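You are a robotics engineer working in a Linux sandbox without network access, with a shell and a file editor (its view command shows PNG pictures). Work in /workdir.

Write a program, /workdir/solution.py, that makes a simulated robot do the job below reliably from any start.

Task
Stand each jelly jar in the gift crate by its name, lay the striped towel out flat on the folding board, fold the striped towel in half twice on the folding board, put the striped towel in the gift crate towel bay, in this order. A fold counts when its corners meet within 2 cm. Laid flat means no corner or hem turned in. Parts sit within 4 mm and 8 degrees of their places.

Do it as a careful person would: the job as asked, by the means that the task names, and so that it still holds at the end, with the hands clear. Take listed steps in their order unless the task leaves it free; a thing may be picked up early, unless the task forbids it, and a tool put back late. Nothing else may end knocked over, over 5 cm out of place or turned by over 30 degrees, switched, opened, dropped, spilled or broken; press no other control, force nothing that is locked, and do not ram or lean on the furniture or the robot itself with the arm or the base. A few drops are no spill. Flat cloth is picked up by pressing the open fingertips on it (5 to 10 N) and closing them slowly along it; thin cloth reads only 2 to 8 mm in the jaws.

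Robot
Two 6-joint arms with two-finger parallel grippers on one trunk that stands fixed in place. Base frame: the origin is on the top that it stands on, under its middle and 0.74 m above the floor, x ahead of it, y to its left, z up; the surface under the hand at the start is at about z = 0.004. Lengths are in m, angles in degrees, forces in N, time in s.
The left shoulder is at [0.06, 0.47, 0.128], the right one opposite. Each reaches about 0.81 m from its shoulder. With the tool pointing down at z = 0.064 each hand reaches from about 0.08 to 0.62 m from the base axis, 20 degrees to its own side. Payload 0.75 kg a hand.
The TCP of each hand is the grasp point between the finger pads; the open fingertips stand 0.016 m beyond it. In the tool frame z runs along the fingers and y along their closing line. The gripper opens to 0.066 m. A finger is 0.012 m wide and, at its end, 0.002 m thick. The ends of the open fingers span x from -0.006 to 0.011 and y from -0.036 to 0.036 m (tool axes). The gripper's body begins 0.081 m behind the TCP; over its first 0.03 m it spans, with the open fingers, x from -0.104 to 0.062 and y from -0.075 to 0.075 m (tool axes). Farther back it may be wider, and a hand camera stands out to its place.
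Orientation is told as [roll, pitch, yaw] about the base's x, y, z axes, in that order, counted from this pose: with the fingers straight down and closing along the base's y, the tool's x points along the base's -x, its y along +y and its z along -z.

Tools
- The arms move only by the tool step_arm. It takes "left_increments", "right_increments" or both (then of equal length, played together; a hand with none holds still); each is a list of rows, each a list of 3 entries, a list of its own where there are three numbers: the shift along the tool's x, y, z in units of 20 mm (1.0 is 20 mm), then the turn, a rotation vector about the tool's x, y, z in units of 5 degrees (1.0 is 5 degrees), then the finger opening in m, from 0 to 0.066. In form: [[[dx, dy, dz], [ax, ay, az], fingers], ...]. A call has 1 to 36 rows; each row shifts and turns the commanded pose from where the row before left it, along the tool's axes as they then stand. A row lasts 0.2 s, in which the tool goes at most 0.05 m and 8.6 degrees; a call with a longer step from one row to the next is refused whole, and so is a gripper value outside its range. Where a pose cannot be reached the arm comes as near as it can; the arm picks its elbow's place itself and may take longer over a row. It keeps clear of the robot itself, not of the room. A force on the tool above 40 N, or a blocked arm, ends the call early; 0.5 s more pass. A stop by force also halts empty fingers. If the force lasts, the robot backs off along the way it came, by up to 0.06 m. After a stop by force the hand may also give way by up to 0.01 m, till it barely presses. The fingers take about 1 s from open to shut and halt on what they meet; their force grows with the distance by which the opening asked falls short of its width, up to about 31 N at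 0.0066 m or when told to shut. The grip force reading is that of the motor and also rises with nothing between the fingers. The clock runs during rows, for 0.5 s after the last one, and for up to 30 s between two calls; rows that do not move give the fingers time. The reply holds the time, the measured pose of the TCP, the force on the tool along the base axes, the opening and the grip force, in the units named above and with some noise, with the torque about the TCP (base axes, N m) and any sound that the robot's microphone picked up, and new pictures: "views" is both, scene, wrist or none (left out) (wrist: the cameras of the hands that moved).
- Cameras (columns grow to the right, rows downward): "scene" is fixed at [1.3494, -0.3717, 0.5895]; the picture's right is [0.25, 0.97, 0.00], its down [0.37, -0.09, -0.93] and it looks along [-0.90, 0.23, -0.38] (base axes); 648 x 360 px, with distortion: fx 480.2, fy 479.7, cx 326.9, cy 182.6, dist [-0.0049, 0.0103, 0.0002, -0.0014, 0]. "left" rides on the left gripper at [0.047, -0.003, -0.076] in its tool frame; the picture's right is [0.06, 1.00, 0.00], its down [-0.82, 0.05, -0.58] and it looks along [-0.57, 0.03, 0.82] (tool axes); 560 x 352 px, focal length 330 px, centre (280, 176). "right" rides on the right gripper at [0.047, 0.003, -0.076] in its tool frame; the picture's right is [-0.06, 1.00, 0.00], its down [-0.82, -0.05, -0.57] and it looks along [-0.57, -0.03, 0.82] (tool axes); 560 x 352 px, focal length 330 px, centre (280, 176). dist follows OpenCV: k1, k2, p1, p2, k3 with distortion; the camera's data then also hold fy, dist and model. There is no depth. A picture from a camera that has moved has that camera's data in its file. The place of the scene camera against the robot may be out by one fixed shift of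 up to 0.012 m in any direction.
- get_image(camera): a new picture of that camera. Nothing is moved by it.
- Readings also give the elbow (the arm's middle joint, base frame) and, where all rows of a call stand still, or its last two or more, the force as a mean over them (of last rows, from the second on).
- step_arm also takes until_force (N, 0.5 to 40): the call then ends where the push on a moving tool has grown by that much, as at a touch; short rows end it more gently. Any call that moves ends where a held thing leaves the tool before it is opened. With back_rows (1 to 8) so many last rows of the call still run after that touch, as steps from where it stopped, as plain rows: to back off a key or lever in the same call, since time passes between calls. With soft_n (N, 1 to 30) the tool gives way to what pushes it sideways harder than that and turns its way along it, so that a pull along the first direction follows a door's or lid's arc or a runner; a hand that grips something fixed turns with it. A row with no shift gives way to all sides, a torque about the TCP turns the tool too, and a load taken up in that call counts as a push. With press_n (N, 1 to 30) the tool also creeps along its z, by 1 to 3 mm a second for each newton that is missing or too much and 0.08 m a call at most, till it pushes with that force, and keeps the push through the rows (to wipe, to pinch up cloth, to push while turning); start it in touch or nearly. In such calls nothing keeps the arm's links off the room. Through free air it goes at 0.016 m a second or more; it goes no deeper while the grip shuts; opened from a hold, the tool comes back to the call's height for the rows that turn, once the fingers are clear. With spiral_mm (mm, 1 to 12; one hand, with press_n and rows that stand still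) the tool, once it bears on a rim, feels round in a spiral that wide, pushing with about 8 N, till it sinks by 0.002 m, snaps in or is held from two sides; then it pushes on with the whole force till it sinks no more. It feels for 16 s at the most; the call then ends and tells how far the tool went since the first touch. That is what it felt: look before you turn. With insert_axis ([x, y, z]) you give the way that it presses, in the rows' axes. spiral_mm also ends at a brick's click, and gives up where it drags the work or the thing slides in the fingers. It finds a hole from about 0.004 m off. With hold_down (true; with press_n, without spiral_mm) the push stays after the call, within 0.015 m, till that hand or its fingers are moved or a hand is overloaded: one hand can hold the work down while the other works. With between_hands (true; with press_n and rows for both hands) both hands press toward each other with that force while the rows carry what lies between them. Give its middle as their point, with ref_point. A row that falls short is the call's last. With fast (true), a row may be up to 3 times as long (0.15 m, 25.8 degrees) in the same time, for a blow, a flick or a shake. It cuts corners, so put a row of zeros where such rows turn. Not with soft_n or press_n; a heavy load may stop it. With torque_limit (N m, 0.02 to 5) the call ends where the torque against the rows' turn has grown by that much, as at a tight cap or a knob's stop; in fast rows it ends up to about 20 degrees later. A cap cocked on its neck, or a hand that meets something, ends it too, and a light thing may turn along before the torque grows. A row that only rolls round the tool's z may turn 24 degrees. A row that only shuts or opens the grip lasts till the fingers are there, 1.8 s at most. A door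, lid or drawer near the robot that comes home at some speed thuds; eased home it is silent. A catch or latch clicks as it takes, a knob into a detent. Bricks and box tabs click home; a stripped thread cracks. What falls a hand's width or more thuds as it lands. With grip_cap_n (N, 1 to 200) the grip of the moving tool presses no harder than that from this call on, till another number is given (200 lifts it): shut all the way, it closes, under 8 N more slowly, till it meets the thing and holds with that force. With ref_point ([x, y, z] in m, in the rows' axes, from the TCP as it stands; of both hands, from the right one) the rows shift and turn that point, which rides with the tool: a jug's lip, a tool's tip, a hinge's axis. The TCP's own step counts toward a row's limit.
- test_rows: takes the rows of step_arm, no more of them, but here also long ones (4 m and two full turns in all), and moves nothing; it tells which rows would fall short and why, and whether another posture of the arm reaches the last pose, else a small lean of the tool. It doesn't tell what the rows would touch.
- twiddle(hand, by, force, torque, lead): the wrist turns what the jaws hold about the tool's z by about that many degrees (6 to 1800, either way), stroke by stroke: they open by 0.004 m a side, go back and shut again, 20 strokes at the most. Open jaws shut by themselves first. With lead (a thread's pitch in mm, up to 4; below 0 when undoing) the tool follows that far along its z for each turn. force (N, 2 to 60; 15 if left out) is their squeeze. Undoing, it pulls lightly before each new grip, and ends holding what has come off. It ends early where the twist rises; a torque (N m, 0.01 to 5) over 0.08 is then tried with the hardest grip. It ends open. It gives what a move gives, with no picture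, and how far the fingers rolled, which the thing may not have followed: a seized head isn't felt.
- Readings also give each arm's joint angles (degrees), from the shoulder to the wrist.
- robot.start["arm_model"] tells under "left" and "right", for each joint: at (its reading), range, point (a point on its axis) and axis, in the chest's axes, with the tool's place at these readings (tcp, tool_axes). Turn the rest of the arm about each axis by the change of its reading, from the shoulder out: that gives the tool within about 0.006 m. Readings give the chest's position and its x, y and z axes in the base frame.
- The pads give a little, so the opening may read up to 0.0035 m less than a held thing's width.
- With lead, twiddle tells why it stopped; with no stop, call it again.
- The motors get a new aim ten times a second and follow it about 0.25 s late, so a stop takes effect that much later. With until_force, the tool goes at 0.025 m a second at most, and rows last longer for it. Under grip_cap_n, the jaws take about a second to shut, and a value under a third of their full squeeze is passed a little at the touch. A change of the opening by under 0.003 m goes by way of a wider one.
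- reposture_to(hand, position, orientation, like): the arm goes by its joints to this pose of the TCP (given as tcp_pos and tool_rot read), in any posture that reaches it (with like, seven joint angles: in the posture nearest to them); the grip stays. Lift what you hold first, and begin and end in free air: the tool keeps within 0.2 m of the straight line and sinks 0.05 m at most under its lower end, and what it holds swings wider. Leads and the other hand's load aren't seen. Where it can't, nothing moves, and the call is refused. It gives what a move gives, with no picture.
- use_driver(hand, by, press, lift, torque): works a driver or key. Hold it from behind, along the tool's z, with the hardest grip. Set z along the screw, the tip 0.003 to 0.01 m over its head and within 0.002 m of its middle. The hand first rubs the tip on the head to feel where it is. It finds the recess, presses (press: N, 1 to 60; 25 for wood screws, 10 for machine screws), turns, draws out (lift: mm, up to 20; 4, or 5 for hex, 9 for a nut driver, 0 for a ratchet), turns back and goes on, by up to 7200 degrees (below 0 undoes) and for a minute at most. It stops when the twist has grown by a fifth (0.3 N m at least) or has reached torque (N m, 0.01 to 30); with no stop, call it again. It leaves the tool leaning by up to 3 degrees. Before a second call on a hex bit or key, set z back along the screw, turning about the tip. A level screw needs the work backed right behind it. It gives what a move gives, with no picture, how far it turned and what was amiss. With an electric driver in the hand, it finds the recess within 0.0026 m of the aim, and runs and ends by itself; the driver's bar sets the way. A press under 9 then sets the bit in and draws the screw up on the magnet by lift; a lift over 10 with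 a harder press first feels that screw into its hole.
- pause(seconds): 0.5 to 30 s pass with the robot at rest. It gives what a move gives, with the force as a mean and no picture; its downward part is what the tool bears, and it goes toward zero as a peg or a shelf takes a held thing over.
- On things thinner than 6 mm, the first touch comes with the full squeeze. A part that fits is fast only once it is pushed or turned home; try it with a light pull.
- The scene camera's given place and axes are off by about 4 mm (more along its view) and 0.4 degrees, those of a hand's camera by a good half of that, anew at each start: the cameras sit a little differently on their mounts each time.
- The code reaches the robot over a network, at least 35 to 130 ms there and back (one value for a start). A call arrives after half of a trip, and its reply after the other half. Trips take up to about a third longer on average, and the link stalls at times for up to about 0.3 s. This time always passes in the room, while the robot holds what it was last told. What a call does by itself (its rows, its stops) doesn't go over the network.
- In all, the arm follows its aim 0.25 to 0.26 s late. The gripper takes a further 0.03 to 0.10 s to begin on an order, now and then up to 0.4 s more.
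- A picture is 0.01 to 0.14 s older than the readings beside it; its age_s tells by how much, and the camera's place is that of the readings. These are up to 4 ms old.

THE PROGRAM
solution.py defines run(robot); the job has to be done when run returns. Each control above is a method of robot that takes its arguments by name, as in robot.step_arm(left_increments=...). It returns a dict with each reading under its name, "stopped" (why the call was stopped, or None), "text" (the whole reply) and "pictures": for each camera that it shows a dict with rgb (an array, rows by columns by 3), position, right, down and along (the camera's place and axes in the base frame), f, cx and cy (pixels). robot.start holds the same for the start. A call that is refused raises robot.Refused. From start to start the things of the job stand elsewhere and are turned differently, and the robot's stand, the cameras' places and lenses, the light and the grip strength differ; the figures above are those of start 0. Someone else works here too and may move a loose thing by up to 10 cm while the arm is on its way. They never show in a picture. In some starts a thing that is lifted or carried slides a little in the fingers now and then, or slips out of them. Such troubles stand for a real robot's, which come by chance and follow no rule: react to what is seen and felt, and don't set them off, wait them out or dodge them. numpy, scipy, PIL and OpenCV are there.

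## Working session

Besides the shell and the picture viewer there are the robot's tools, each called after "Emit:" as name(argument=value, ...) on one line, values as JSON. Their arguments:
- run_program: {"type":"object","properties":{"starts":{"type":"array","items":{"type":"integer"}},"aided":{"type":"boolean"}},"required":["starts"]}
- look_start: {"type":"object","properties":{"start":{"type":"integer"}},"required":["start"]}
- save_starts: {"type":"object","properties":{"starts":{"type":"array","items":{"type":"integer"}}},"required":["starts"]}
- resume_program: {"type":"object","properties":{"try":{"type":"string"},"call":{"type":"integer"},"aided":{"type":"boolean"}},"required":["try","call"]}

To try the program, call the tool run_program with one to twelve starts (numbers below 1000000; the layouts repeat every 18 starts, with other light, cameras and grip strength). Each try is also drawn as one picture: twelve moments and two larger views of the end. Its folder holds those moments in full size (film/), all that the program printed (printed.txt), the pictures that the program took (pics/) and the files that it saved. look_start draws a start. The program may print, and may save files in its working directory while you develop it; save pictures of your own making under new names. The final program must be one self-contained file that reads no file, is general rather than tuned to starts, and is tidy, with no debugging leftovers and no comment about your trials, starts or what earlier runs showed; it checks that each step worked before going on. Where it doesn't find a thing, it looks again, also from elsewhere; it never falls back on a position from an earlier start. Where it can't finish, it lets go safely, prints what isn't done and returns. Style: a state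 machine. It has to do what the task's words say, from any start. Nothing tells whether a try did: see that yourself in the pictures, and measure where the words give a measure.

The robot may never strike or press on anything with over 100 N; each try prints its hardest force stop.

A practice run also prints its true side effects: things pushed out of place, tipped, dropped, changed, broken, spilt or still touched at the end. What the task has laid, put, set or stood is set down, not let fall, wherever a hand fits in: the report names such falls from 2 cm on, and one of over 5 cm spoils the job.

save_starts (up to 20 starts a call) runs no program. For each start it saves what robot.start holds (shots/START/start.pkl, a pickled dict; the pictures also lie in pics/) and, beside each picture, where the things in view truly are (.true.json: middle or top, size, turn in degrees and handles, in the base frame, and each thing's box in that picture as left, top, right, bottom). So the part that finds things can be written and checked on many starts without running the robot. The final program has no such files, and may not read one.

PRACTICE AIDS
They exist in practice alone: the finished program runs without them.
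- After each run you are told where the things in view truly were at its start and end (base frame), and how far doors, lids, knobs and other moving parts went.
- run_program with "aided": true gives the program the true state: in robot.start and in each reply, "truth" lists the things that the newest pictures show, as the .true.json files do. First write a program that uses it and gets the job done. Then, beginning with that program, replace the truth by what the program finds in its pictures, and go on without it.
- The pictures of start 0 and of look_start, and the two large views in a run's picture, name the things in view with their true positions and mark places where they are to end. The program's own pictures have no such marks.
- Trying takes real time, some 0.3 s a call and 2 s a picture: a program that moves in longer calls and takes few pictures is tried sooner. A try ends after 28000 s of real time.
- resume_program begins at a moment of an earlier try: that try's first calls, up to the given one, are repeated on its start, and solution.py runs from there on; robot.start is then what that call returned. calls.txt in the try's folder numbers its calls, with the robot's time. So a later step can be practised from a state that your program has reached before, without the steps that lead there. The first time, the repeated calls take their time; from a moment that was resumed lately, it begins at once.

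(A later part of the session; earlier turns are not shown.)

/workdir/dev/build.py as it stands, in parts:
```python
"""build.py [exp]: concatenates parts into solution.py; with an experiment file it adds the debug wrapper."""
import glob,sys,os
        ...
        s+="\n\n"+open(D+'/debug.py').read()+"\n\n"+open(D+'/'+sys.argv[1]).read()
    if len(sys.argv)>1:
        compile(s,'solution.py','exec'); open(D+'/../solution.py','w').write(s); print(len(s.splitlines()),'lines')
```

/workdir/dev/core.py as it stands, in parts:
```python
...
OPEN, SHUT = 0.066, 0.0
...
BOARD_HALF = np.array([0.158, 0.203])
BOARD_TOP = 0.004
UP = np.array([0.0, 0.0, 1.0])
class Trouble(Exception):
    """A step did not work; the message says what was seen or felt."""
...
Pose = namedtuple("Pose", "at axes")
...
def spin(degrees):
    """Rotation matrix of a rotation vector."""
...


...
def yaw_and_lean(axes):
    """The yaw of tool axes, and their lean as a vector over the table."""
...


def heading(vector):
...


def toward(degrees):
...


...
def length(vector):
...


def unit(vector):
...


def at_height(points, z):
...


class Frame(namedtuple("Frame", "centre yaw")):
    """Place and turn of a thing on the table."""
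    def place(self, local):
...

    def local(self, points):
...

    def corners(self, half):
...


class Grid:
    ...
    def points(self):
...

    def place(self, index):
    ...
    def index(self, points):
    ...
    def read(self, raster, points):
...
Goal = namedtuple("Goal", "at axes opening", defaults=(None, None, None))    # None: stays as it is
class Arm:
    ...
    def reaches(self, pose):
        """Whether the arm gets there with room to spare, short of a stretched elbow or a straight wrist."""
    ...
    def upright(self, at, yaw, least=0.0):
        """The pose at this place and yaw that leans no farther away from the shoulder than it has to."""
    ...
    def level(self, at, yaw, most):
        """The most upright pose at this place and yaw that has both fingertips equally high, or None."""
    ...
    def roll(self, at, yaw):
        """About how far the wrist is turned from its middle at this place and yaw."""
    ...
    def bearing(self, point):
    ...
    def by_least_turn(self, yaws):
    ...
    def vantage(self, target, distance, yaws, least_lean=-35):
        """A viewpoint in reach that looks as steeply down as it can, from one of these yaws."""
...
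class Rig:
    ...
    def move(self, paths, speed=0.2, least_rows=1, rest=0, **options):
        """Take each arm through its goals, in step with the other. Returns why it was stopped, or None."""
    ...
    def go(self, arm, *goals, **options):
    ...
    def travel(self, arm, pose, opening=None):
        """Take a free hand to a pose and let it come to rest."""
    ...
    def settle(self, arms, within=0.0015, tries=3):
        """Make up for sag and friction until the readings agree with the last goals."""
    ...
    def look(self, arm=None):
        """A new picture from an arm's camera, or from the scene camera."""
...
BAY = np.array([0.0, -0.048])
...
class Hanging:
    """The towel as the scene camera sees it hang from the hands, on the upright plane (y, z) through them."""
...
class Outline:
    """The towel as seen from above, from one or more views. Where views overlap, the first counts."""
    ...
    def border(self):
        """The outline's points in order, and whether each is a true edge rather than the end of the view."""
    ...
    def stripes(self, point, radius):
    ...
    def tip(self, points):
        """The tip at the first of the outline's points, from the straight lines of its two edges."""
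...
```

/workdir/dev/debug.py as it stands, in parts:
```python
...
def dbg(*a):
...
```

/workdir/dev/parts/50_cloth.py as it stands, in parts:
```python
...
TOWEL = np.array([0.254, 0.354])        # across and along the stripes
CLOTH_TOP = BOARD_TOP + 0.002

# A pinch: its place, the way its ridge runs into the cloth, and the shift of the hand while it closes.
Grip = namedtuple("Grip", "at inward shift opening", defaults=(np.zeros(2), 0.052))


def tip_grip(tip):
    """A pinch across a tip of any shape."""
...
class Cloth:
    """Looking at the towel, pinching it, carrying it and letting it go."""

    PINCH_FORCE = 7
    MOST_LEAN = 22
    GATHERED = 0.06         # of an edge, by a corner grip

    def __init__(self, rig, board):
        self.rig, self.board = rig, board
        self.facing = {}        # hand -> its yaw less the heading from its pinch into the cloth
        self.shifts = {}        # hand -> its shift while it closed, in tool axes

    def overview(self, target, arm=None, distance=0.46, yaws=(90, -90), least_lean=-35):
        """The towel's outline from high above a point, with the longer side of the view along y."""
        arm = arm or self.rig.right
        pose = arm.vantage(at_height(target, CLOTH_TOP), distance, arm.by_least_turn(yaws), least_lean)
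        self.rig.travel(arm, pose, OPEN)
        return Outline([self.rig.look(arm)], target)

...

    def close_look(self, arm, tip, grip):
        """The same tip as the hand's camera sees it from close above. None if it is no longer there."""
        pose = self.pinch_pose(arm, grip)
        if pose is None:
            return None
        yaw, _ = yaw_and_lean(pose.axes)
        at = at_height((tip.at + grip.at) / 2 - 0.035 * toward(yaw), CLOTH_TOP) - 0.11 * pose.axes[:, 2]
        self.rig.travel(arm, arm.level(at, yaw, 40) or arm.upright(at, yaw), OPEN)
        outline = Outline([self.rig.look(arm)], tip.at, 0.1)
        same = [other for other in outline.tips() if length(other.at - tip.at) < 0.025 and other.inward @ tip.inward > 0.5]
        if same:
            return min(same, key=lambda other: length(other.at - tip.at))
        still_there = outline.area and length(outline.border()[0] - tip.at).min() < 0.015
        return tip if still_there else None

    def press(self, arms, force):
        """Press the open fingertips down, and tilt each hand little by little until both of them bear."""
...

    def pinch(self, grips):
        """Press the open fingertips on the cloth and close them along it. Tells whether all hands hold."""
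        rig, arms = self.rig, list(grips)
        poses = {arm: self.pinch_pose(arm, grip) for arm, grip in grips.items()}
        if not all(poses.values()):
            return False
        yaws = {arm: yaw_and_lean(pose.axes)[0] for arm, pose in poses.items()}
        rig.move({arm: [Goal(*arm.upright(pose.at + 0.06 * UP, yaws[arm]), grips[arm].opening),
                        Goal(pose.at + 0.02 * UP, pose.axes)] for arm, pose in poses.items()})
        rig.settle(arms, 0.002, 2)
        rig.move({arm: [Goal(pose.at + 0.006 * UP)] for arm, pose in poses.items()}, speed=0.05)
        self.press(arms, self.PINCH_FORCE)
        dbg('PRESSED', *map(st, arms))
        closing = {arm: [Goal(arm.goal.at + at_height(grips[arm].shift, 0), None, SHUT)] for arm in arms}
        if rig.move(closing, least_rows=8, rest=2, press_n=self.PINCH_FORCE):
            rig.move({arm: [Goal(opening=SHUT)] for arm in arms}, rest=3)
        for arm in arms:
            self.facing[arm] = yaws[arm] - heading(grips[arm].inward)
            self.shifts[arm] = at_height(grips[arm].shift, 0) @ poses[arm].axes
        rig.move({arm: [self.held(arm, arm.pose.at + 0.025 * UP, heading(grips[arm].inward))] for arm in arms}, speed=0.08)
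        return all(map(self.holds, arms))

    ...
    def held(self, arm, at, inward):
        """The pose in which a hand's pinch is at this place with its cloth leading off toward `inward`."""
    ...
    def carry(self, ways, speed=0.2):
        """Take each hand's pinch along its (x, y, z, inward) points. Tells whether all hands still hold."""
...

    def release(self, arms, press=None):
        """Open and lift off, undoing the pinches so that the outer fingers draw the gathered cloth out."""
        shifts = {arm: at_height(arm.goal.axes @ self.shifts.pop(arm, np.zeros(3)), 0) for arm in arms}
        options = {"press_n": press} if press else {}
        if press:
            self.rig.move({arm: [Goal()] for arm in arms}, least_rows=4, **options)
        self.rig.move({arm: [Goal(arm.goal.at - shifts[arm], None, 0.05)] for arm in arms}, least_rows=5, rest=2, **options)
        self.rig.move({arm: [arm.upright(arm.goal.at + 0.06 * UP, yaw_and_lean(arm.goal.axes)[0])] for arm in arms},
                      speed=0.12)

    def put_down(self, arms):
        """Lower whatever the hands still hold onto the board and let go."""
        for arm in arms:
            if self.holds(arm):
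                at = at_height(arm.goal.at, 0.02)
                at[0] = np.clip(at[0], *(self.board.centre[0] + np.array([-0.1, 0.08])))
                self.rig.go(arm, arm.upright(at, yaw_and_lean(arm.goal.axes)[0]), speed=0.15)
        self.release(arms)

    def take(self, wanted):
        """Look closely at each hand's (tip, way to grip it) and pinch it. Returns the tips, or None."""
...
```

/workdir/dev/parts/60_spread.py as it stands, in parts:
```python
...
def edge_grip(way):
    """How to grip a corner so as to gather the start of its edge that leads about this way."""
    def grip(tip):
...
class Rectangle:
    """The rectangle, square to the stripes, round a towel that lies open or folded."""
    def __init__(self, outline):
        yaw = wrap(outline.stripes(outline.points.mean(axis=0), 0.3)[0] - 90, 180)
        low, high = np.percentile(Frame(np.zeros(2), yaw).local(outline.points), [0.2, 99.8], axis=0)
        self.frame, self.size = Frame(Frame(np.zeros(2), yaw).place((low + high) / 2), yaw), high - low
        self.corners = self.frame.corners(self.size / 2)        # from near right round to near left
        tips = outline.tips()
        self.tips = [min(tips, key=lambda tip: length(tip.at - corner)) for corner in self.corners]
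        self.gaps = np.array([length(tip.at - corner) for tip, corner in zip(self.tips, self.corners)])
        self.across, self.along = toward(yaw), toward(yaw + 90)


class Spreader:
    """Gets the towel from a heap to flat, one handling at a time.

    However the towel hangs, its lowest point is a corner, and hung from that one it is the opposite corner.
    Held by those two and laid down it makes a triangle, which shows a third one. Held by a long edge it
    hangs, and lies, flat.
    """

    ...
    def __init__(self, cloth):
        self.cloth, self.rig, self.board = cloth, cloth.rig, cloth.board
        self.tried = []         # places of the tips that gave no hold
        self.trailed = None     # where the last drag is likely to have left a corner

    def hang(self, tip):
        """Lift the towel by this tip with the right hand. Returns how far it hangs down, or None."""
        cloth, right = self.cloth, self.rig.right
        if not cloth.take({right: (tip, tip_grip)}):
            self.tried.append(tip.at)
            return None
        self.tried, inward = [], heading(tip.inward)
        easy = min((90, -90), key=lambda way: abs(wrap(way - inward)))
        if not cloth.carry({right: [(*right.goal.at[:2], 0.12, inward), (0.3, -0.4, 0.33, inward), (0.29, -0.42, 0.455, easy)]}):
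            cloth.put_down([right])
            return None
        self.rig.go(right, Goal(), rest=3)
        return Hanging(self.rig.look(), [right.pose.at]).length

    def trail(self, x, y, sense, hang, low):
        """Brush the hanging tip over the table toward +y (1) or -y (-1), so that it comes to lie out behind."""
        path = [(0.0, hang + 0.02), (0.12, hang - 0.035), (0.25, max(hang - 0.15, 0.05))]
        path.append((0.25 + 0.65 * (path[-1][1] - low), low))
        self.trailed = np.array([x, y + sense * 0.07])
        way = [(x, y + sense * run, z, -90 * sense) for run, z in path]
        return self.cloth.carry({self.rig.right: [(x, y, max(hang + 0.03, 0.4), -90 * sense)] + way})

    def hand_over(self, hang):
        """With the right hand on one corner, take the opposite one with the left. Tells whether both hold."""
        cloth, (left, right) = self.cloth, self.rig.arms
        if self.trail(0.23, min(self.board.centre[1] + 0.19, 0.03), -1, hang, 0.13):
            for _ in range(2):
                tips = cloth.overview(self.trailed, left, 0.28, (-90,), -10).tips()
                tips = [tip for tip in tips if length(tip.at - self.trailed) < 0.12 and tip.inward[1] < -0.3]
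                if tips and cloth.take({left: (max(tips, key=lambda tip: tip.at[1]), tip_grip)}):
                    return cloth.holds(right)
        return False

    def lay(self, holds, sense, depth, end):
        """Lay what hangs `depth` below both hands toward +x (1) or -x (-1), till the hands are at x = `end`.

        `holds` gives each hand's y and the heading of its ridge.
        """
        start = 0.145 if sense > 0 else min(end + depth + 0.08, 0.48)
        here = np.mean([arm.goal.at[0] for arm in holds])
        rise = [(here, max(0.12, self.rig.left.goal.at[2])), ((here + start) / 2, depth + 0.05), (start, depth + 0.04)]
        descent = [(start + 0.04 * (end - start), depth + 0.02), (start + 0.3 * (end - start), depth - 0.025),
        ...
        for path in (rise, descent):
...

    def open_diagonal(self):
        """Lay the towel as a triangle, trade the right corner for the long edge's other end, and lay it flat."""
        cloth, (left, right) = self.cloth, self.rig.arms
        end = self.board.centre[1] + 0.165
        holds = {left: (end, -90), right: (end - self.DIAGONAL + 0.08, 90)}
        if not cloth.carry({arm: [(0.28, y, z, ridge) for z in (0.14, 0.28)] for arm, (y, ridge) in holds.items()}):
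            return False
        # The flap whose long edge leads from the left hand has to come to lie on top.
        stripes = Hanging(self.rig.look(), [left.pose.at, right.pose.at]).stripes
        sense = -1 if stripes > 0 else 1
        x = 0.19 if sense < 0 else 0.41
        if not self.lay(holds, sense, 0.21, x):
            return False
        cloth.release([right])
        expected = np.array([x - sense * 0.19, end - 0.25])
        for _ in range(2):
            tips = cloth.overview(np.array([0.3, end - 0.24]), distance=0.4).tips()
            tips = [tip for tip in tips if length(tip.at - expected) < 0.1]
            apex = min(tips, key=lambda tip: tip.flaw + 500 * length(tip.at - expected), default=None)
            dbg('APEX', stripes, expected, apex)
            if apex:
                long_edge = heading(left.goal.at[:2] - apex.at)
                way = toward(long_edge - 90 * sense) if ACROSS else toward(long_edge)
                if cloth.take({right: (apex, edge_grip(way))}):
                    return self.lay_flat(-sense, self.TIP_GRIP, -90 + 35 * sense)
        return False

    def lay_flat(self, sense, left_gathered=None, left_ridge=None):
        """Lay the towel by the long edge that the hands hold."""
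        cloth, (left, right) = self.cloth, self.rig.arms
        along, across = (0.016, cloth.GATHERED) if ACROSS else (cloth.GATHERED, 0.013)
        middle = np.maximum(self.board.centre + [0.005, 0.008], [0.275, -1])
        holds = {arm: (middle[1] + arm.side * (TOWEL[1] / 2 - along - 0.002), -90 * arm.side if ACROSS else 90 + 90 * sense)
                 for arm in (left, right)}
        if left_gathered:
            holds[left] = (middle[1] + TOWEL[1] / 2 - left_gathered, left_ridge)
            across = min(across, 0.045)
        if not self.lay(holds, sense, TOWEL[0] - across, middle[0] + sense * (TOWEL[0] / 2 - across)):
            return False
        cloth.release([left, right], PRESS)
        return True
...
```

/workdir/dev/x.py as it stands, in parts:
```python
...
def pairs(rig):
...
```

View /workdir/tmp/m.png

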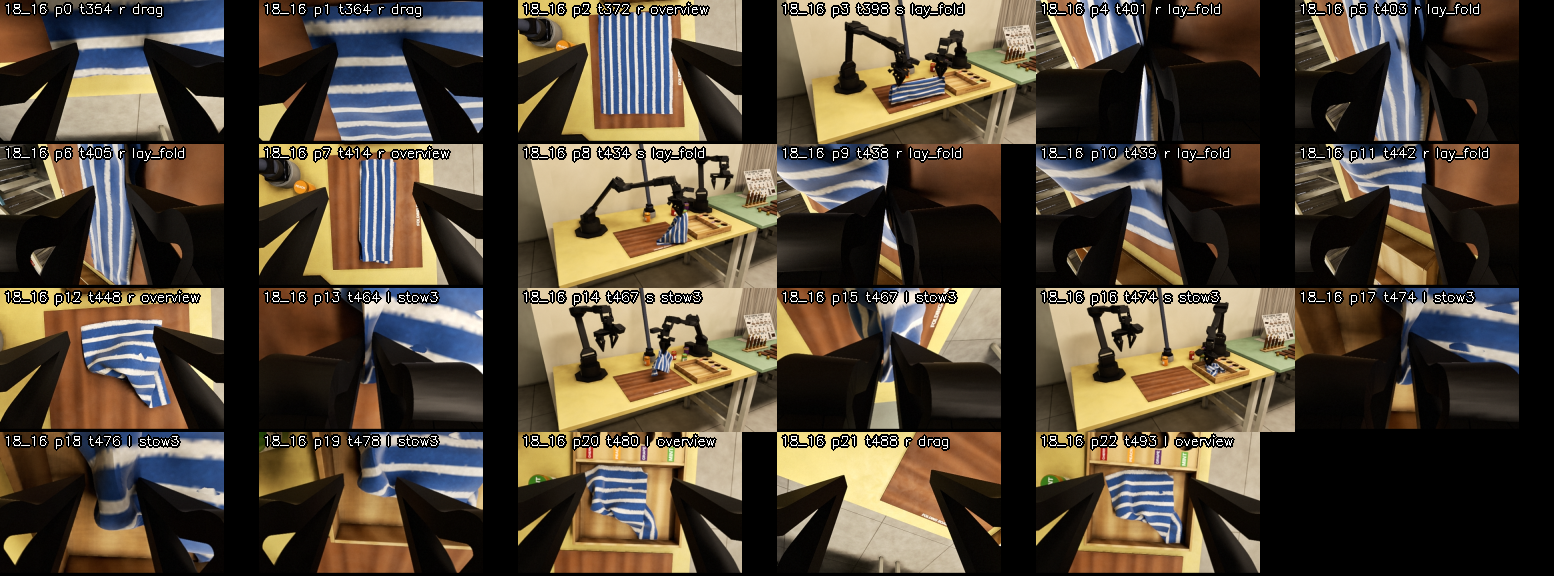

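```bash
cd /workdir/dev; cp -r parts parts_old1
python - <<'E'
import re
p='parts/50_cloth.py'; s=open(p).read()
s=s.replace('''# A pinch: its place, the way its ridge runs into the cloth, and the shift of the hand while it closes.
Grip = namedtuple("Grip", "at inward shift opening", defaults=(np.zeros(2), 0.052))
''','''# A pinch: its place, the way its ridge runs into the cloth, the shift of the hand while it closes, the
# opening that it starts from, and places that the hand has to reach afterwards without leaning farther.
Grip = namedtuple("Grip", "at inward shift opening route", defaults=(np.zeros(2), 0.052, ()))
''')
a=s.index('    def overview(self'); b=s.index('    def close_look')
s=s[:a]+'''    def overview(self, target, arm=None, distance=0.47, yaws=(90, -90), least_lean=-35):
        """The towel's outline from high above a point, with the longer side of the view along y."""
        arm = arm or self.rig.right
        pose = arm.vantage(at_height(target, CLOTH_TOP), distance, arm.by_least_turn(yaws), least_lean)
        self.rig.travel(arm, pose, OPEN)
        return Outline([self.rig.look(arm)], target)

    def find(self, likely):
        """The towel's outline, looked for first where it is likely to lie and then all over its side of the table."""
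        for target in (likely, *self.board.place([[0, 0], [0.05, -0.3], [-0.05, 0.15], [0.05, -0.45], [-0.12, -0.2]])):
            for _ in range(3):
                beside = self.board.local(target)[1] < -0.17
                outline = self.overview(target, distance=0.36, yaws=(0, 45, -45, 90)) if beside else self.overview(target)
                if outline.area < 0.004:
                    break
                middle = (outline.points.min(axis=0) + outline.points.max(axis=0)) / 2
                if outline.border()[1].all() or length(middle - target) < 0.015:
                    return outline
                target = middle
            else:
                return outline
        raise Trouble("the towel is nowhere to be seen")

    def pinch_pose(self, arm, grip):
        """The pose for a pinch whose ridge runs into the cloth, or as nearly so as the arm reaches."""
        at = at_height(grip.at, BOARD_TOP)
        for askew in (0, 10, -10, 20, -20, 30, -30):
            yaw = min(heading(grip.inward) + askew + np.array([0, 180]), key=lambda yaw: abs(arm.roll(at, yaw)))
            most = self.MOST_LEAN if abs(askew) > 10 or len(grip.route) else 14
            poses = [arm.level(point, yaw, most) for point in (at, at + at_height(grip.shift, 0), *grip.route)]
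            if all(poses):
                return Pose(at, min(poses, key=lambda pose: -pose.axes[2, 2]).axes)
        return None

'''+s[b:]
a=s.index('    def pinch(self'); b=s.index("        closing = ")
s=s[:a]+'''    def come_down(self, poses, opening):
        """Bring free hands from above to these poses, low over the cloth."""
        self.rig.move({arm: [Goal(*arm.upright(at_height(at, 0.065), yaw_and_lean(axes)[0]), opening), Goal(at, axes)]
                       for arm, (at, axes) in poses.items()})
        self.rig.settle(list(poses), 0.002, 2)

    def lift_off(self, arms):
        self.rig.move({arm: [arm.upright(arm.goal.at + 0.06 * UP, yaw_and_lean(arm.goal.axes)[0])] for arm in arms},
                      speed=0.12)

    def touch_down(self, poses, opening):
        self.come_down({arm: Pose(at + 0.02 * UP, axes) for arm, (at, axes) in poses.items()}, opening)
        self.rig.move({arm: [Goal(pose.at + 0.006 * UP)] for arm, pose in poses.items()}, speed=0.05)

    def drag(self, spots, targets):
        """Slide the cloth over the board with the fingertips pressed lightly on it."""
        poses = {}
        for arm, spot in spots.items():
            ends = [arm.level(at_height(end, BOARD_TOP), arm.bearing(spot), 50) for end in (spot, targets[arm])]
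            if not all(ends):
                return False
            poses[arm] = Pose(ends[0].at, min(ends, key=lambda pose: -pose.axes[2, 2]).axes)
        self.touch_down(poses, 0.04)
        self.rig.move({arm: [Goal()] for arm in spots}, least_rows=5, press_n=self.DRAG_FORCE)
        self.rig.move({arm: [Goal(arm.goal.at + at_height(targets[arm] - spot, 0))] for arm, spot in spots.items()},
                      speed=0.04, press_n=self.DRAG_FORCE)
        self.lift_off(spots)
        return True

    def pinch(self, grips):
        """Press the open fingertips on the cloth and close them along it. Tells whether all hands hold."""
        rig, arms = self.rig, list(grips)
        poses = {arm: self.pinch_pose(arm, grip) for arm, grip in grips.items()}
        if not all(poses.values()):
            return False
        self.touch_down(poses, grips[arms[0]].opening)
        self.press(arms, self.PINCH_FORCE)
        dbg('PRESSED', *map(st, arms))  # DBG
'''+s[b:]
s=s.replace('''            self.facing[arm] = yaws[arm] - heading''','''            self.facing[arm] = yaw_and_lean(poses[arm].axes)[0] - heading''')
s=s.replace('''        rig.move({arm: [self.held(arm, arm.pose.at + 0.025 * UP, heading(grips[arm].inward))] for arm in arms}, speed=0.08)
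''','''        rig.move({arm: [Goal(arm.pose.at + 0.025 * UP, poses[arm].axes)] for arm in arms}, speed=0.08)
''')
a=s.index('    def release(self'); b=s.index('    def put_down')
s=s[:a]+'''    def release(self, arms):
        """Open and lift off, undoing the pinches so that the outer fingers draw the gathered cloth out."""
        shifts = {arm: at_height(arm.goal.axes @ self.shifts.pop(arm, np.zeros(3)), 0) for arm in arms}
        self.rig.move({arm: [Goal(arm.goal.at - shifts[arm], None, 0.05)] for arm in arms}, least_rows=5, rest=2)
        self.lift_off(arms)

'''+s[b:]
s=s.replace("    PINCH_FORCE = 7\n","    PINCH_FORCE, DRAG_FORCE = 7, 4\n")
open(p,'w').write(s)

p='parts/60_spread.py'; s=open(p).read()
s=s.replace('''        self.across, self.along = toward(yaw), toward(yaw + 90)
''','''        self.across, self.along = toward(yaw), toward(yaw + 90)

    def is_flat(self):
        """Whether it is the whole towel, with no corner or hem turned in."""
        return self.gaps.max() < 0.009 and (abs(self.size - TOWEL) < [0.008, 0.009]).all()

    def margin(self, frame, half):
        """How far it stays inside another rectangle."""
        return (half - abs(frame.local(self.corners))).min()
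''')
s=s.replace('''        return Hanging(self.rig.look(), [right.pose.at]).length
''','''        return np.clip(Hanging(self.rig.look(), [right.pose.at]).length, 0.26, 0.39)
''')
a=s.index('    def trail(self'); b=s.index('    def lay(self')
s=s[:a]+'''    def hand_over(self, hang):
        """Brush the hanging towel over the board so that its lowest tip trails, and take that with the left hand."""
        cloth, (left, right) = self.cloth, self.rig.arms
        x, y = 0.23, min(self.board.centre[1] + 0.19, 0.03)
        path = [(0.0, max(hang + 0.03, 0.4)), (0.0, hang + 0.02), (0.12, hang - 0.035), (0.25, hang - 0.15),
                (0.25 + 0.65 * (hang - 0.25), 0.1)]
        if cloth.carry({right: [(x, y - run, z, 90) for run, z in path]}):
            expected = np.array([x, y - 0.07])
            for _ in range(2):
                tips = cloth.overview(expected, left, 0.28, (-90,), -10).tips()
                tips = [tip for tip in tips if length(tip.at - expected) < 0.13 and tip.inward[1] < -0.3
                        and cloth.pinch_pose(left, tip_grip(tip))]
                if tips and cloth.take({left: (max(tips, key=lambda tip: tip.at[1] - tip.flaw / 4000), tip_grip)}):
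                    return cloth.holds(right)
        return False

'''+s[b:]
s=s.replace("            self.rig.look()\n        return True","            self.rig.look()  # DBG\n        return True")
a=s.index('    def open_diagonal'); 
s=s[:a]+'''    def open_diagonal(self):
        """Lay the towel as a triangle, trade the right corner for the long edge's other end, and lay it flat."""
        cloth, (left, right) = self.cloth, self.rig.arms
        end, span = self.board.centre[1] + 0.165, self.DIAGONAL - 0.08
        if not cloth.carry({left: [(0.28, end, z, -90) for z in (0.14, 0.28)],
                            right: [(0.28, end - 0.24, z, 90) for z in (0.14, 0.28)]}):
            return False
        taut = self.rig.go(right, cloth.held(right, np.array([0.28, end - span, 0.28]), 90), until_force=12)
        holds = {left: (end, -90), right: (right.goal.at[1] + (0.015 if taut else 0), 90)}
        dbg('STRETCH', taut, end - holds[right][0], left.width, right.width)  # DBG
        # The flap whose long edge leads from the left hand has to come to lie on top.
        sense = -1 if Hanging(self.rig.look(), [left.pose.at, right.pose.at]).stripes > 0 else 1
        x = 0.19 if sense < 0 else 0.41
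        if not self.lay(holds, sense, 0.21, x) or end - holds[right][0] < span - 0.06:
            return False
        cloth.release([right])
        expected = np.array([x - sense * 0.19, end - 0.25])
        for _ in range(2):
            tips = cloth.overview(np.array([0.3, end - 0.24]), distance=0.4).tips()
            tips = [tip for tip in tips if length(tip.at - expected) < 0.1]
            apex = min(tips, key=lambda tip: tip.flaw + 500 * length(tip.at - expected), default=None)
            dbg('APEX', sense, expected, apex)  # DBG
            if apex is None:
                break
            if cloth.take({right: (apex, edge_grip(toward(heading(left.goal.at[:2] - apex.at) - 90 * sense)))}):
                return self.lay_flat(-sense, by_tip=True)
        return False

    def lay_flat(self, sense, by_tip=False):
        """Lay the towel by the long edge that the hands hold, somewhat beyond its place.

        Sliding it back from there draws out the hem, which tends to come down turned under.
        """
        cloth, (left, right) = self.cloth, self.rig.arms
        x, y = self.place.centre
        holds = {arm: (y + arm.side * (TOWEL[1] / 2 - 0.018), -90 * arm.side) for arm in (left, right)}
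        if by_tip:
            holds[left] = (y + TOWEL[1] / 2 - self.TIP_GRIP, -90 - 35 * sense)
        depth = TOWEL[0] - (self.TIP_GRIP if by_tip else cloth.GATHERED)
        if not self.lay(holds, sense, depth, max(x + sense * (depth - TOWEL[0] / 2 + 0.06), 0.14)):
            return False
        cloth.release([left, right])
        return True

    def slide(self, box):
        """Draw the open towel to its place by its leading edge."""
        lead = 0.09 * np.sign((self.place.centre - box.frame.centre) @ box.across)
        return self.cloth.drag(*({arm: frame.place([lead, arm.side * 0.125]) for arm in self.rig.arms}
                                 for frame in (box.frame, self.place)))

    def doubt(self, tip):
        return tip.flaw + 60 * sum(length(tip.at - at) < 0.03 for at in self.tried)

    def open_edge(self, tips):
        """The best pair of corners that show a whole long edge across the board, with the sense to lay it in."""
        left, right = self.rig.arms
        choices = []
        for a in tips:
            for b in tips:
                along = unit(a.at - b.at)
                across = toward(heading(along) - 90) * np.sign(a.inward @ toward(heading(along) - 90))
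                fits = (0.28 < length(a.at - b.at) < 0.38 and along[1] > 0.6 and b.inward @ across > 0.2
                        and a.long_edge @ along < -0.8 and b.long_edge @ along > 0.8)
                wanted = {left: (a, edge_grip(across)), right: (b, edge_grip(across))}
                if fits and all(self.cloth.pinch_pose(arm, grip(tip)) for arm, (tip, grip) in wanted.items()):
                    choices.append((self.doubt(a) + self.doubt(b), wanted, -int(np.sign(across[0]))))
        return min((choice for choice in choices if choice[0] < 110), key=lambda choice: choice[0], default=[None] * 3)[1:]

    def handle(self, outline):
        """Do the most useful thing to the towel as it lies. Returns its rectangle if it is flat on the board already."""
        cloth, (left, right) = self.cloth, self.rig.arms
        tips, share = outline.tips(), outline.area / TOWEL.prod()
        dbg('HANDLE', round(share, 2), [(t.at, round(t.flaw)) for t in tips])  # DBG
        if share > 0.72:
            box = Rectangle(outline)
            dbg('OPEN', box.frame, box.size, np.round(box.gaps, 3), [round(t.flaw) for t in box.tips], pairs(self.rig))  # DBG
            astray = length(box.corners - self.place.corners(box.size / 2)).max()
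            if box.is_flat() and astray < 0.025 and box.margin(self.board, BOARD_HALF) > 0.002:
                return box
            if (box.is_flat() or box.gaps.max() < 0.035 and astray > 0.03) and abs(box.frame.yaw) < 25 and self.slide(box):
                return None
        wanted, sense = self.open_edge(tips if share > 0.58 else [])
        if wanted:
            if not cloth.take(wanted):
                self.tried += [tip.at for tip, _ in wanted.values()]
            elif not self.lay_flat(sense):
                cloth.put_down([left, right])
            return None
        tips = [tip for tip in tips if cloth.pinch_pose(right, tip_grip(tip))]
        if not tips:
            raise Trouble("no corner of the towel is in reach")
        middle = outline.points.mean(axis=0)
        hang = self.hang(min(tips, key=lambda tip: self.doubt(tip) - 500 * length(tip.at - middle)))
        dbg('HANG', hang)  # DBG
        if hang and not (self.hand_over(hang) and self.open_diagonal()):
            cloth.put_down([left, right])
        return None
'''
s=s.replace("        self.trailed = None     # where the last drag is likely to have left a corner\n","        self.place = Frame(self.board.place([0.0, 0.008]), self.board.yaw)\n")
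s=s.replace("        self.tried = []         # places of the tips that gave no hold\n","        self.tried = []     # places of the tips that gave no hold\n")
open(p,'w').write(s)
E
grep -n "ACROSS\|PRESS\b\|trailed" parts/*.py
```

```text
(no output)
```

```bash
cd /workdir/dev
cat > parts/70_fold.py <<'E'
# ---------------------------------------------------------------- folding the towel and putting it away

class Folder:
    """Folds the towel by lifting it along its middle line and laying both halves down together."""

    SPAN = 0.135            # from the towel's middle to each hand in the first fold
    OPENING = 0.06
    SENSE, LEAN = 1, 0  # DBG
    INSET, PRESS = 0.028, None  # DBG

    def __init__(self, cloth):
        self.cloth, self.rig, self.board = cloth, cloth.rig, cloth.board

    @staticmethod
    def route(end, way, depth, slack=0.05):
        """Places for a pinch that lays what hangs `depth` below it toward `way`, and draws it on by `slack`."""
        steps = [(depth + slack, depth + 0.04), (depth + 0.7 * slack, depth + 0.008),
                 (0.75 * depth + 0.35 * slack, 0.75 * depth), (0.05, 0.038), (0.022, 0.016), (0.0, 0.013)]
        return [at_height(end - back * way, z) for back, z in steps]

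    def lay(self, routes, way, lean=0):
        """Take the pinches down their routes and let go. Tells whether they held to the end."""
        rig, arms = self.rig, list(routes)
        tilt = np.cross(UP, at_height(way, 0)) * lean
        poses = {arm: [Pose(at, spin(share * tilt) @ arm.goal.axes) for at, share in zip(route, (0, 0.1, 0.4, 1, 1, 1))]
                 for arm, route in routes.items()}
        rig.move({arm: poses[arm][:1] for arm in arms}, speed=0.1)
        rig.settle(arms, 0.003, 2)
        rig.look(); dbg('UP', pairs(rig))  # DBG
        rig.move({arm: poses[arm][1:] for arm in arms}, speed=0.1)
        rig.settle(arms, 0.003, 1)
        rig.look(arms[-1]); dbg('DOWN', pairs(rig))  # DBG
        return all(map(self.cloth.holds, arms))

    def let_go(self, arms, way):
        """Open away from the laid cloth, so that the ridge that was in the fingers can fall over."""
        def outward(arm):
            return arm.goal.axes[:, 1] * np.sign(arm.goal.axes[:2, 1] @ way)

        self.rig.move({arm: [Goal(arm.goal.at + 0.012 * np.where(outward(arm)[2] < -0.1, -1, 1) * outward(arm), None, 0.028)]
                       for arm in arms}, least_rows=3, rest=2)
        self.rig.move({arm: [Goal(arm.goal.at - 0.04 * arm.goal.axes[:, 2] + at_height(0.005 * way, 0))] for arm in arms}, speed=0.08)

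    def iron(self, ends, yaws, way):
        """Press the fold flat, outward from where the fingertips left it."""
        rig, arms = self.rig, list(ends)
        axes = {arm: arm.level(at_height(ends[arm] + 0.015 * way, 0.04), yaws[arm], 30).axes for arm in arms}
        self.cloth.come_down({arm: Pose(at_height(ends[arm] - 0.007 * way, 0.04), axes[arm]) for arm in arms}, 0.002)
        rig.look(arms[-1]); dbg('LOOSE', pairs(rig))  # DBG
        rig.move({arm: [Goal(at_height(ends[arm] + 0.012 * way, 0.011))] for arm in arms}, speed=0.03)
        rig.move({arm: [Goal()] for arm in arms}, least_rows=3, press_n=3)
        rig.look(arms[-1]); dbg('IRONED', pairs(rig))  # DBG
        self.cloth.lift_off(arms)

    def finish(self, routes, way, lean=0):
        arms = list(routes)
        yaws = {arm: yaw_and_lean(arm.goal.axes)[0] for arm in arms}
        if not self.lay(routes, way, lean):
            self.cloth.put_down(arms)
            return False
        ends = {arm: arm.pose.at[:2] for arm in arms}
        self.let_go(arms, way)
        self.iron(ends, yaws, way)
        return True

    def fold_lengthwise(self, box):
        """With both hands, along the stripes. Tells whether the hands held."""
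        cloth, arms = self.cloth, self.rig.arms
        way, depth = self.SENSE * box.across, (TOWEL[0] - self.OPENING) / 2
        middle = np.array([max(box.frame.centre[0] + 0.01, 0.3) if self.SENSE > 0 else 0.205, box.frame.centre[1]])
        routes = {arm: self.route(middle + arm.side * (self.SPAN - 0.003) * box.along, way, depth) for arm in arms}
        tops = {arm: at_height(routes[arm][0][:2] + (box.frame.centre - middle + (depth + 0.01) * way), depth + 0.04) for arm in arms}
        if not cloth.pinch({arm: Grip(box.frame.place([0, arm.side * self.SPAN]), -arm.side * box.along,
                                      opening=self.OPENING, route=[tops[arm], *routes[arm]]) for arm in arms}):
            cloth.put_down(arms)
            return False
        dbg('WIDTHS', [arm.width for arm in arms])  # DBG
        self.rig.move({arm: [Goal(tops[arm])] for arm in arms}, speed=0.1)
        return self.finish(routes, way, self.LEAN)

    def fold_across(self, box):
        """With the right hand, across the stripes, so that the fold ends near the left hand."""
        cloth, right = self.cloth, self.rig.right
        way, depth = box.along, (TOWEL[1] - self.OPENING) / 2
        route = self.route(np.array([0.25, min(self.board.centre[1] + 0.15, 0.02)]), way, depth)
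        if not cloth.pinch({right: Grip(box.frame.centre, box.across, opening=self.OPENING)}):
            cloth.put_down([right])
            return False
        dbg('WIDTHS', right.width)  # DBG
        self.rig.go(right, Goal(at_height(box.frame.centre - 0.02 * way, depth + 0.04)), speed=0.1)
        return self.finish({right: route}, way)

    def stow(self, box, crate):
        """With the left hand, by the last fold, and laid down in the bay the same side up."""
        cloth, left = self.cloth, self.rig.left
        way, depth = toward(crate.yaw), TOWEL[1] / 2 - self.INSET - self.OPENING / 2
        route = self.route(crate.place(BAY) + (0.106 - self.INSET) * way, way, depth, 0.025)
        spot = box.frame.place([0, box.size[1] / 2 - self.INSET])
        if not cloth.pinch({left: Grip(spot, box.across, opening=self.OPENING)}):
            cloth.put_down([left])
            return False
        dbg('WIDTHS', left.width)  # DBG
        high, inward = depth + 0.09, box.frame.yaw
        cloth.carry({left: [(*spot, 0.09, inward), (*(spot + 0.02 * box.along), high, inward)]}, 0.1)
        self.rig.look(); dbg('LIFTED', pairs(self.rig))  # DBG
        cloth.carry({left: [(*(route[0][:2] + 0.02 * way), high, crate.yaw - 90)]}, 0.1)
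        if not self.lay({left: route}, way):
            return False
        if self.PRESS:
            self.rig.go(left, Goal(), least_rows=4, press_n=self.PRESS)
            self.rig.go(left, Goal(opening=0.055), least_rows=8, rest=1, press_n=self.PRESS)
        else:
            self.rig.go(left, Goal(left.goal.at + at_height(0.008 * way, 0), None, 0.05), least_rows=5, rest=2)
        self.rig.look(left)  # DBG
        cloth.lift_off([left])
        return True
E
python - <<'E'
p='parts/50_cloth.py'; s=open(p).read()
s=s.replace('''        """Lower whatever the hands still hold onto the board and let go."""
        for arm in arms:''','''        """Lower whatever the hands still hold onto the board and let go."""
        arms = [arm for arm in arms if arm.opening == SHUT]
        for arm in arms:''')
s=s.replace('''speed=0.15)
        self.release(arms)
''','''speed=0.15)
        if arms:
            self.release(arms)
''')
open(p,'w').write(s)
p='build.py'; s=open(p).read()
s=s.replace("    if len(sys.argv)>1:\n","    if sys.argv[1:]==['final']: s=''.join(l for l in s.splitlines(True) if '# DBG' not in l)\n    if len(sys.argv)>1:\n")
open(p,'w').write(s)
E
sed -n 1,200p j1.py | head -40; grep -E "^(LID|HELD|HOLE|DOWN|INSERT|DONE|GRASP)" ../runs/012_start4/dbg.txt | cut -c1-200 | head -70
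```

```text
from t3 import *
import collections
S=collections.defaultdict(list); ims=[];lab=[]
for name in ['9_%d'%s for s in (0,1,2,3,4,5,6,7,8,9,10,12)]+['8_14','8_17']:
    done=collections.Counter()
    for w in views_of(name):
        if not w.arm or not hasattr(w.arm,'fingers'): continue
        for n,t in w.rec['truth'].items():
            if 'jar' in n:
                c=at_height(np.array(t['centre']),0.064); ring=c+at_height(0.024*toward(np.arange(0,360,30)).T,0); p=w.project(ring).round().astype(int)
                if (p>3).all() and (p<[556,348]).all() and not w.arm.fingers[p[:,1],p[:,0]].any() and unit(w.at-c)[2]>0.6 and done[n]<1:
                    done[n]+=1
                    g=Grid(c,0.04,0.0008); a=w.from_above(g,0.064); ims.append(np.uint8(a)[...,::-1]); lab.append(name)
                    m=length(g.points()-c[:2])<0.015; h,s,v=hsv(a); k=m&(s>np.median(s[m]))
                    S[n].append((np.median(wrap(h[k]-120)+120),np.median(s[k]),np.median(v[k])))
for n,x in S.items(): x=np.array(x); print(n,len(x),x.min(0).round(2),x.max(0).round(2))
montage(ims,12,labels=lab,scale=1.3)
GRASP cherry left -14.972762660809698 [0. 0.] 0.02993721664711496
LID cherry [0.1784 0.3164 0.0573] ([0.167, 0.317, 0.032], 0, [0.0, 0.064])
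LID cherry [0.1783 0.3165 0.0587] ([0.167, 0.317, 0.032], 0, [0.0, 0.064])
HELD cherry [0.2492 0.2864 0.0827] [0.2492 0.2856 0.0813] ([0.239, 0.287, 0.119], 0, [0.087, 0.151])
HOLE Circle(at=array([0.2617, 0.3526, 0.037 ]), radius=np.float64(0.02347289426123166), support=np.float64(0.967032967032967)) [0.252  0.3545]
HELD cherry [0.2588 0.3552 0.0434] [0.2587 0.3548 0.0436] ([0.248, 0.356, 0.08], 1, [0.047, 0.112])
DOWN [0.2639 0.3525 0.0083]
HELD cherry [0.2637 0.3521 0.0083] [0.2639 0.3525 0.0083] ([0.252, 0.353, 0.044], 0, [0.012, 0.076])
INSERT cherry True
DONE cherry [0.2642 0.3511 0.0633] ([0.253, 0.352, 0.038], 0, [0.006, 0.07])
GRASP peach left -47.51989403249283 [0. 0.] 0.010582735531000073
LID peach [0.0826 0.0751 0.0602] ([0.077, 0.075, 0.032], 0, [0.0, 0.064])
LID peach [0.084  0.0747 0.0588] ([0.077, 0.075, 0.032], 0, [0.0, 0.064])
HELD peach [0.3113 0.2872 0.0828] [0.3101 0.286  0.0817] ([0.301, 0.288, 0.118], 0, [0.086, 0.151])
HOLE Circle(at=array([0.3239, 0.352 , 0.037 ]), radius=np.float64(0.02347094104480519), support=np.float64(0.8791208791208791)) [0.314  0.3545]
HELD peach [0.3217 0.3538 0.0447] [0.3227 0.3539 0.0439] ([0.312, 0.355, 0.08], 1, [0.047, 0.112])
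DOWN [0.3259 0.3513 0.0071]
HELD peach [0.3268 0.3513 0.0065] [0.3259 0.3513 0.0071] ([0.315, 0.353, 0.042], 0, [0.01, 0.074])
INSERT peach True
DONE peach [0.3249 0.3514 0.0669] ([0.315, 0.353, 0.038], 0, [0.006, 0.07])
GRASP grape left 34.69724419140705 [0. 0.] 0.02128226339794817
LID grape [0.2972 0.4504 0.0574] ([0.284, 0.449, 0.032], 0, [0.0, 0.064])
LID grape [0.2969 0.4502 0.0593] ([0.284, 0.449, 0.032], 0, [0.0, 0.064])
HELD grape False [0.3729 0.2874 0.0813] ([0.362, 0.29, 0.118], 0, [0.086, 0.15])
HOLE Circle(at=array([0.3861, 0.3514, 0.037 ]), radius=np.float64(0.02350994094017917), support=np.float64(0.8131868131868132)) [0.376  0.3545]
HELD grape False [0.3842 0.3529 0.043 ] ([0.372, 0.356, 0.08], 1, [0.048, 0.112])
DOWN [0.3903 0.3507 0.011 ]
HELD grape [0.3876 0.3517 0.0139] [0.3903 0.3507 0.011 ] ([0.377, 0.354, 0.047], 1, [0.015, 0.08])
INSERT grape False
HELD grape [0.2441 0.0214 0.0781] [0.2445 0.0201 0.0792] ([0.239, 0.022, 0.113], 1, [0.081, 0.146])
GRASP grape left -28.462473746822013 [0. 0.] 0.03511582545162939
LID grape None ([0.239, 0.016, 0.037], 4, [0.004, 0.071])
GRASP grape left -28.462473746822013 [0. 0.] 0.03511582545162939
LID grape None ([0.239, 0.016, 0.037], 4, [0.004, 0.071])
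GRASP mint left -32.53907414416495 [0. 0.] 0.034740815266480624
LID mint [0.161  0.1752 0.057 ] ([0.152, 0.177, 0.032], 0, [0.0, 0.064])
LID mint [0.1608 0.1753 0.0586] ([0.152, 0.177, 0.032], 0, [0.0, 0.064])
GRASP mint left -32.079579475192574 [0. 0.] 0.03497764483472601
LID mint [0.1608 0.1839 0.0571] ([0.152, 0.185, 0.032], 0, [0.0, 0.064])
LID mint [0.1607 0.1842 0.0588] ([0.152, 0.185, 0.032], 0, [0.0, 0.064])
HELD mint [0.4337 0.2889 0.0801] [0.4334 0.2873 0.0786] ([0.424, 0.292, 0.116], 1, [0.083, 0.148])
HOLE Circle(at=array([0.4457, 0.3499, 0.037 ]), radius=np.float64(0.021883796825573128), support=np.float64(0.7032967032967034)) [0.438  0.3545]
HELD mint [0.4445 0.351  0.0429] [0.4447 0.3507 0.0433] ([0.433, 0.354, 0.079], 1, [0.046, 0.111])
DOWN [0.447  0.3516 0.0083]
HELD mint [0.4473 0.3516 0.0088] [0.447  0.3516 0.0083] ([0.436, 0.354, 0.044], 1, [0.012, 0.076])
INSERT mint True
DONE mint [0.4482 0.3514 0.0635] ([0.436, 0.355, 0.038], 0, [0.006, 0.07])
```

```bash
cd /workdir/dev; python show.py 12_4,12_6,12_9,12_2 'jars<run' 6 0.45 leftright
```

```text
(no output)
```

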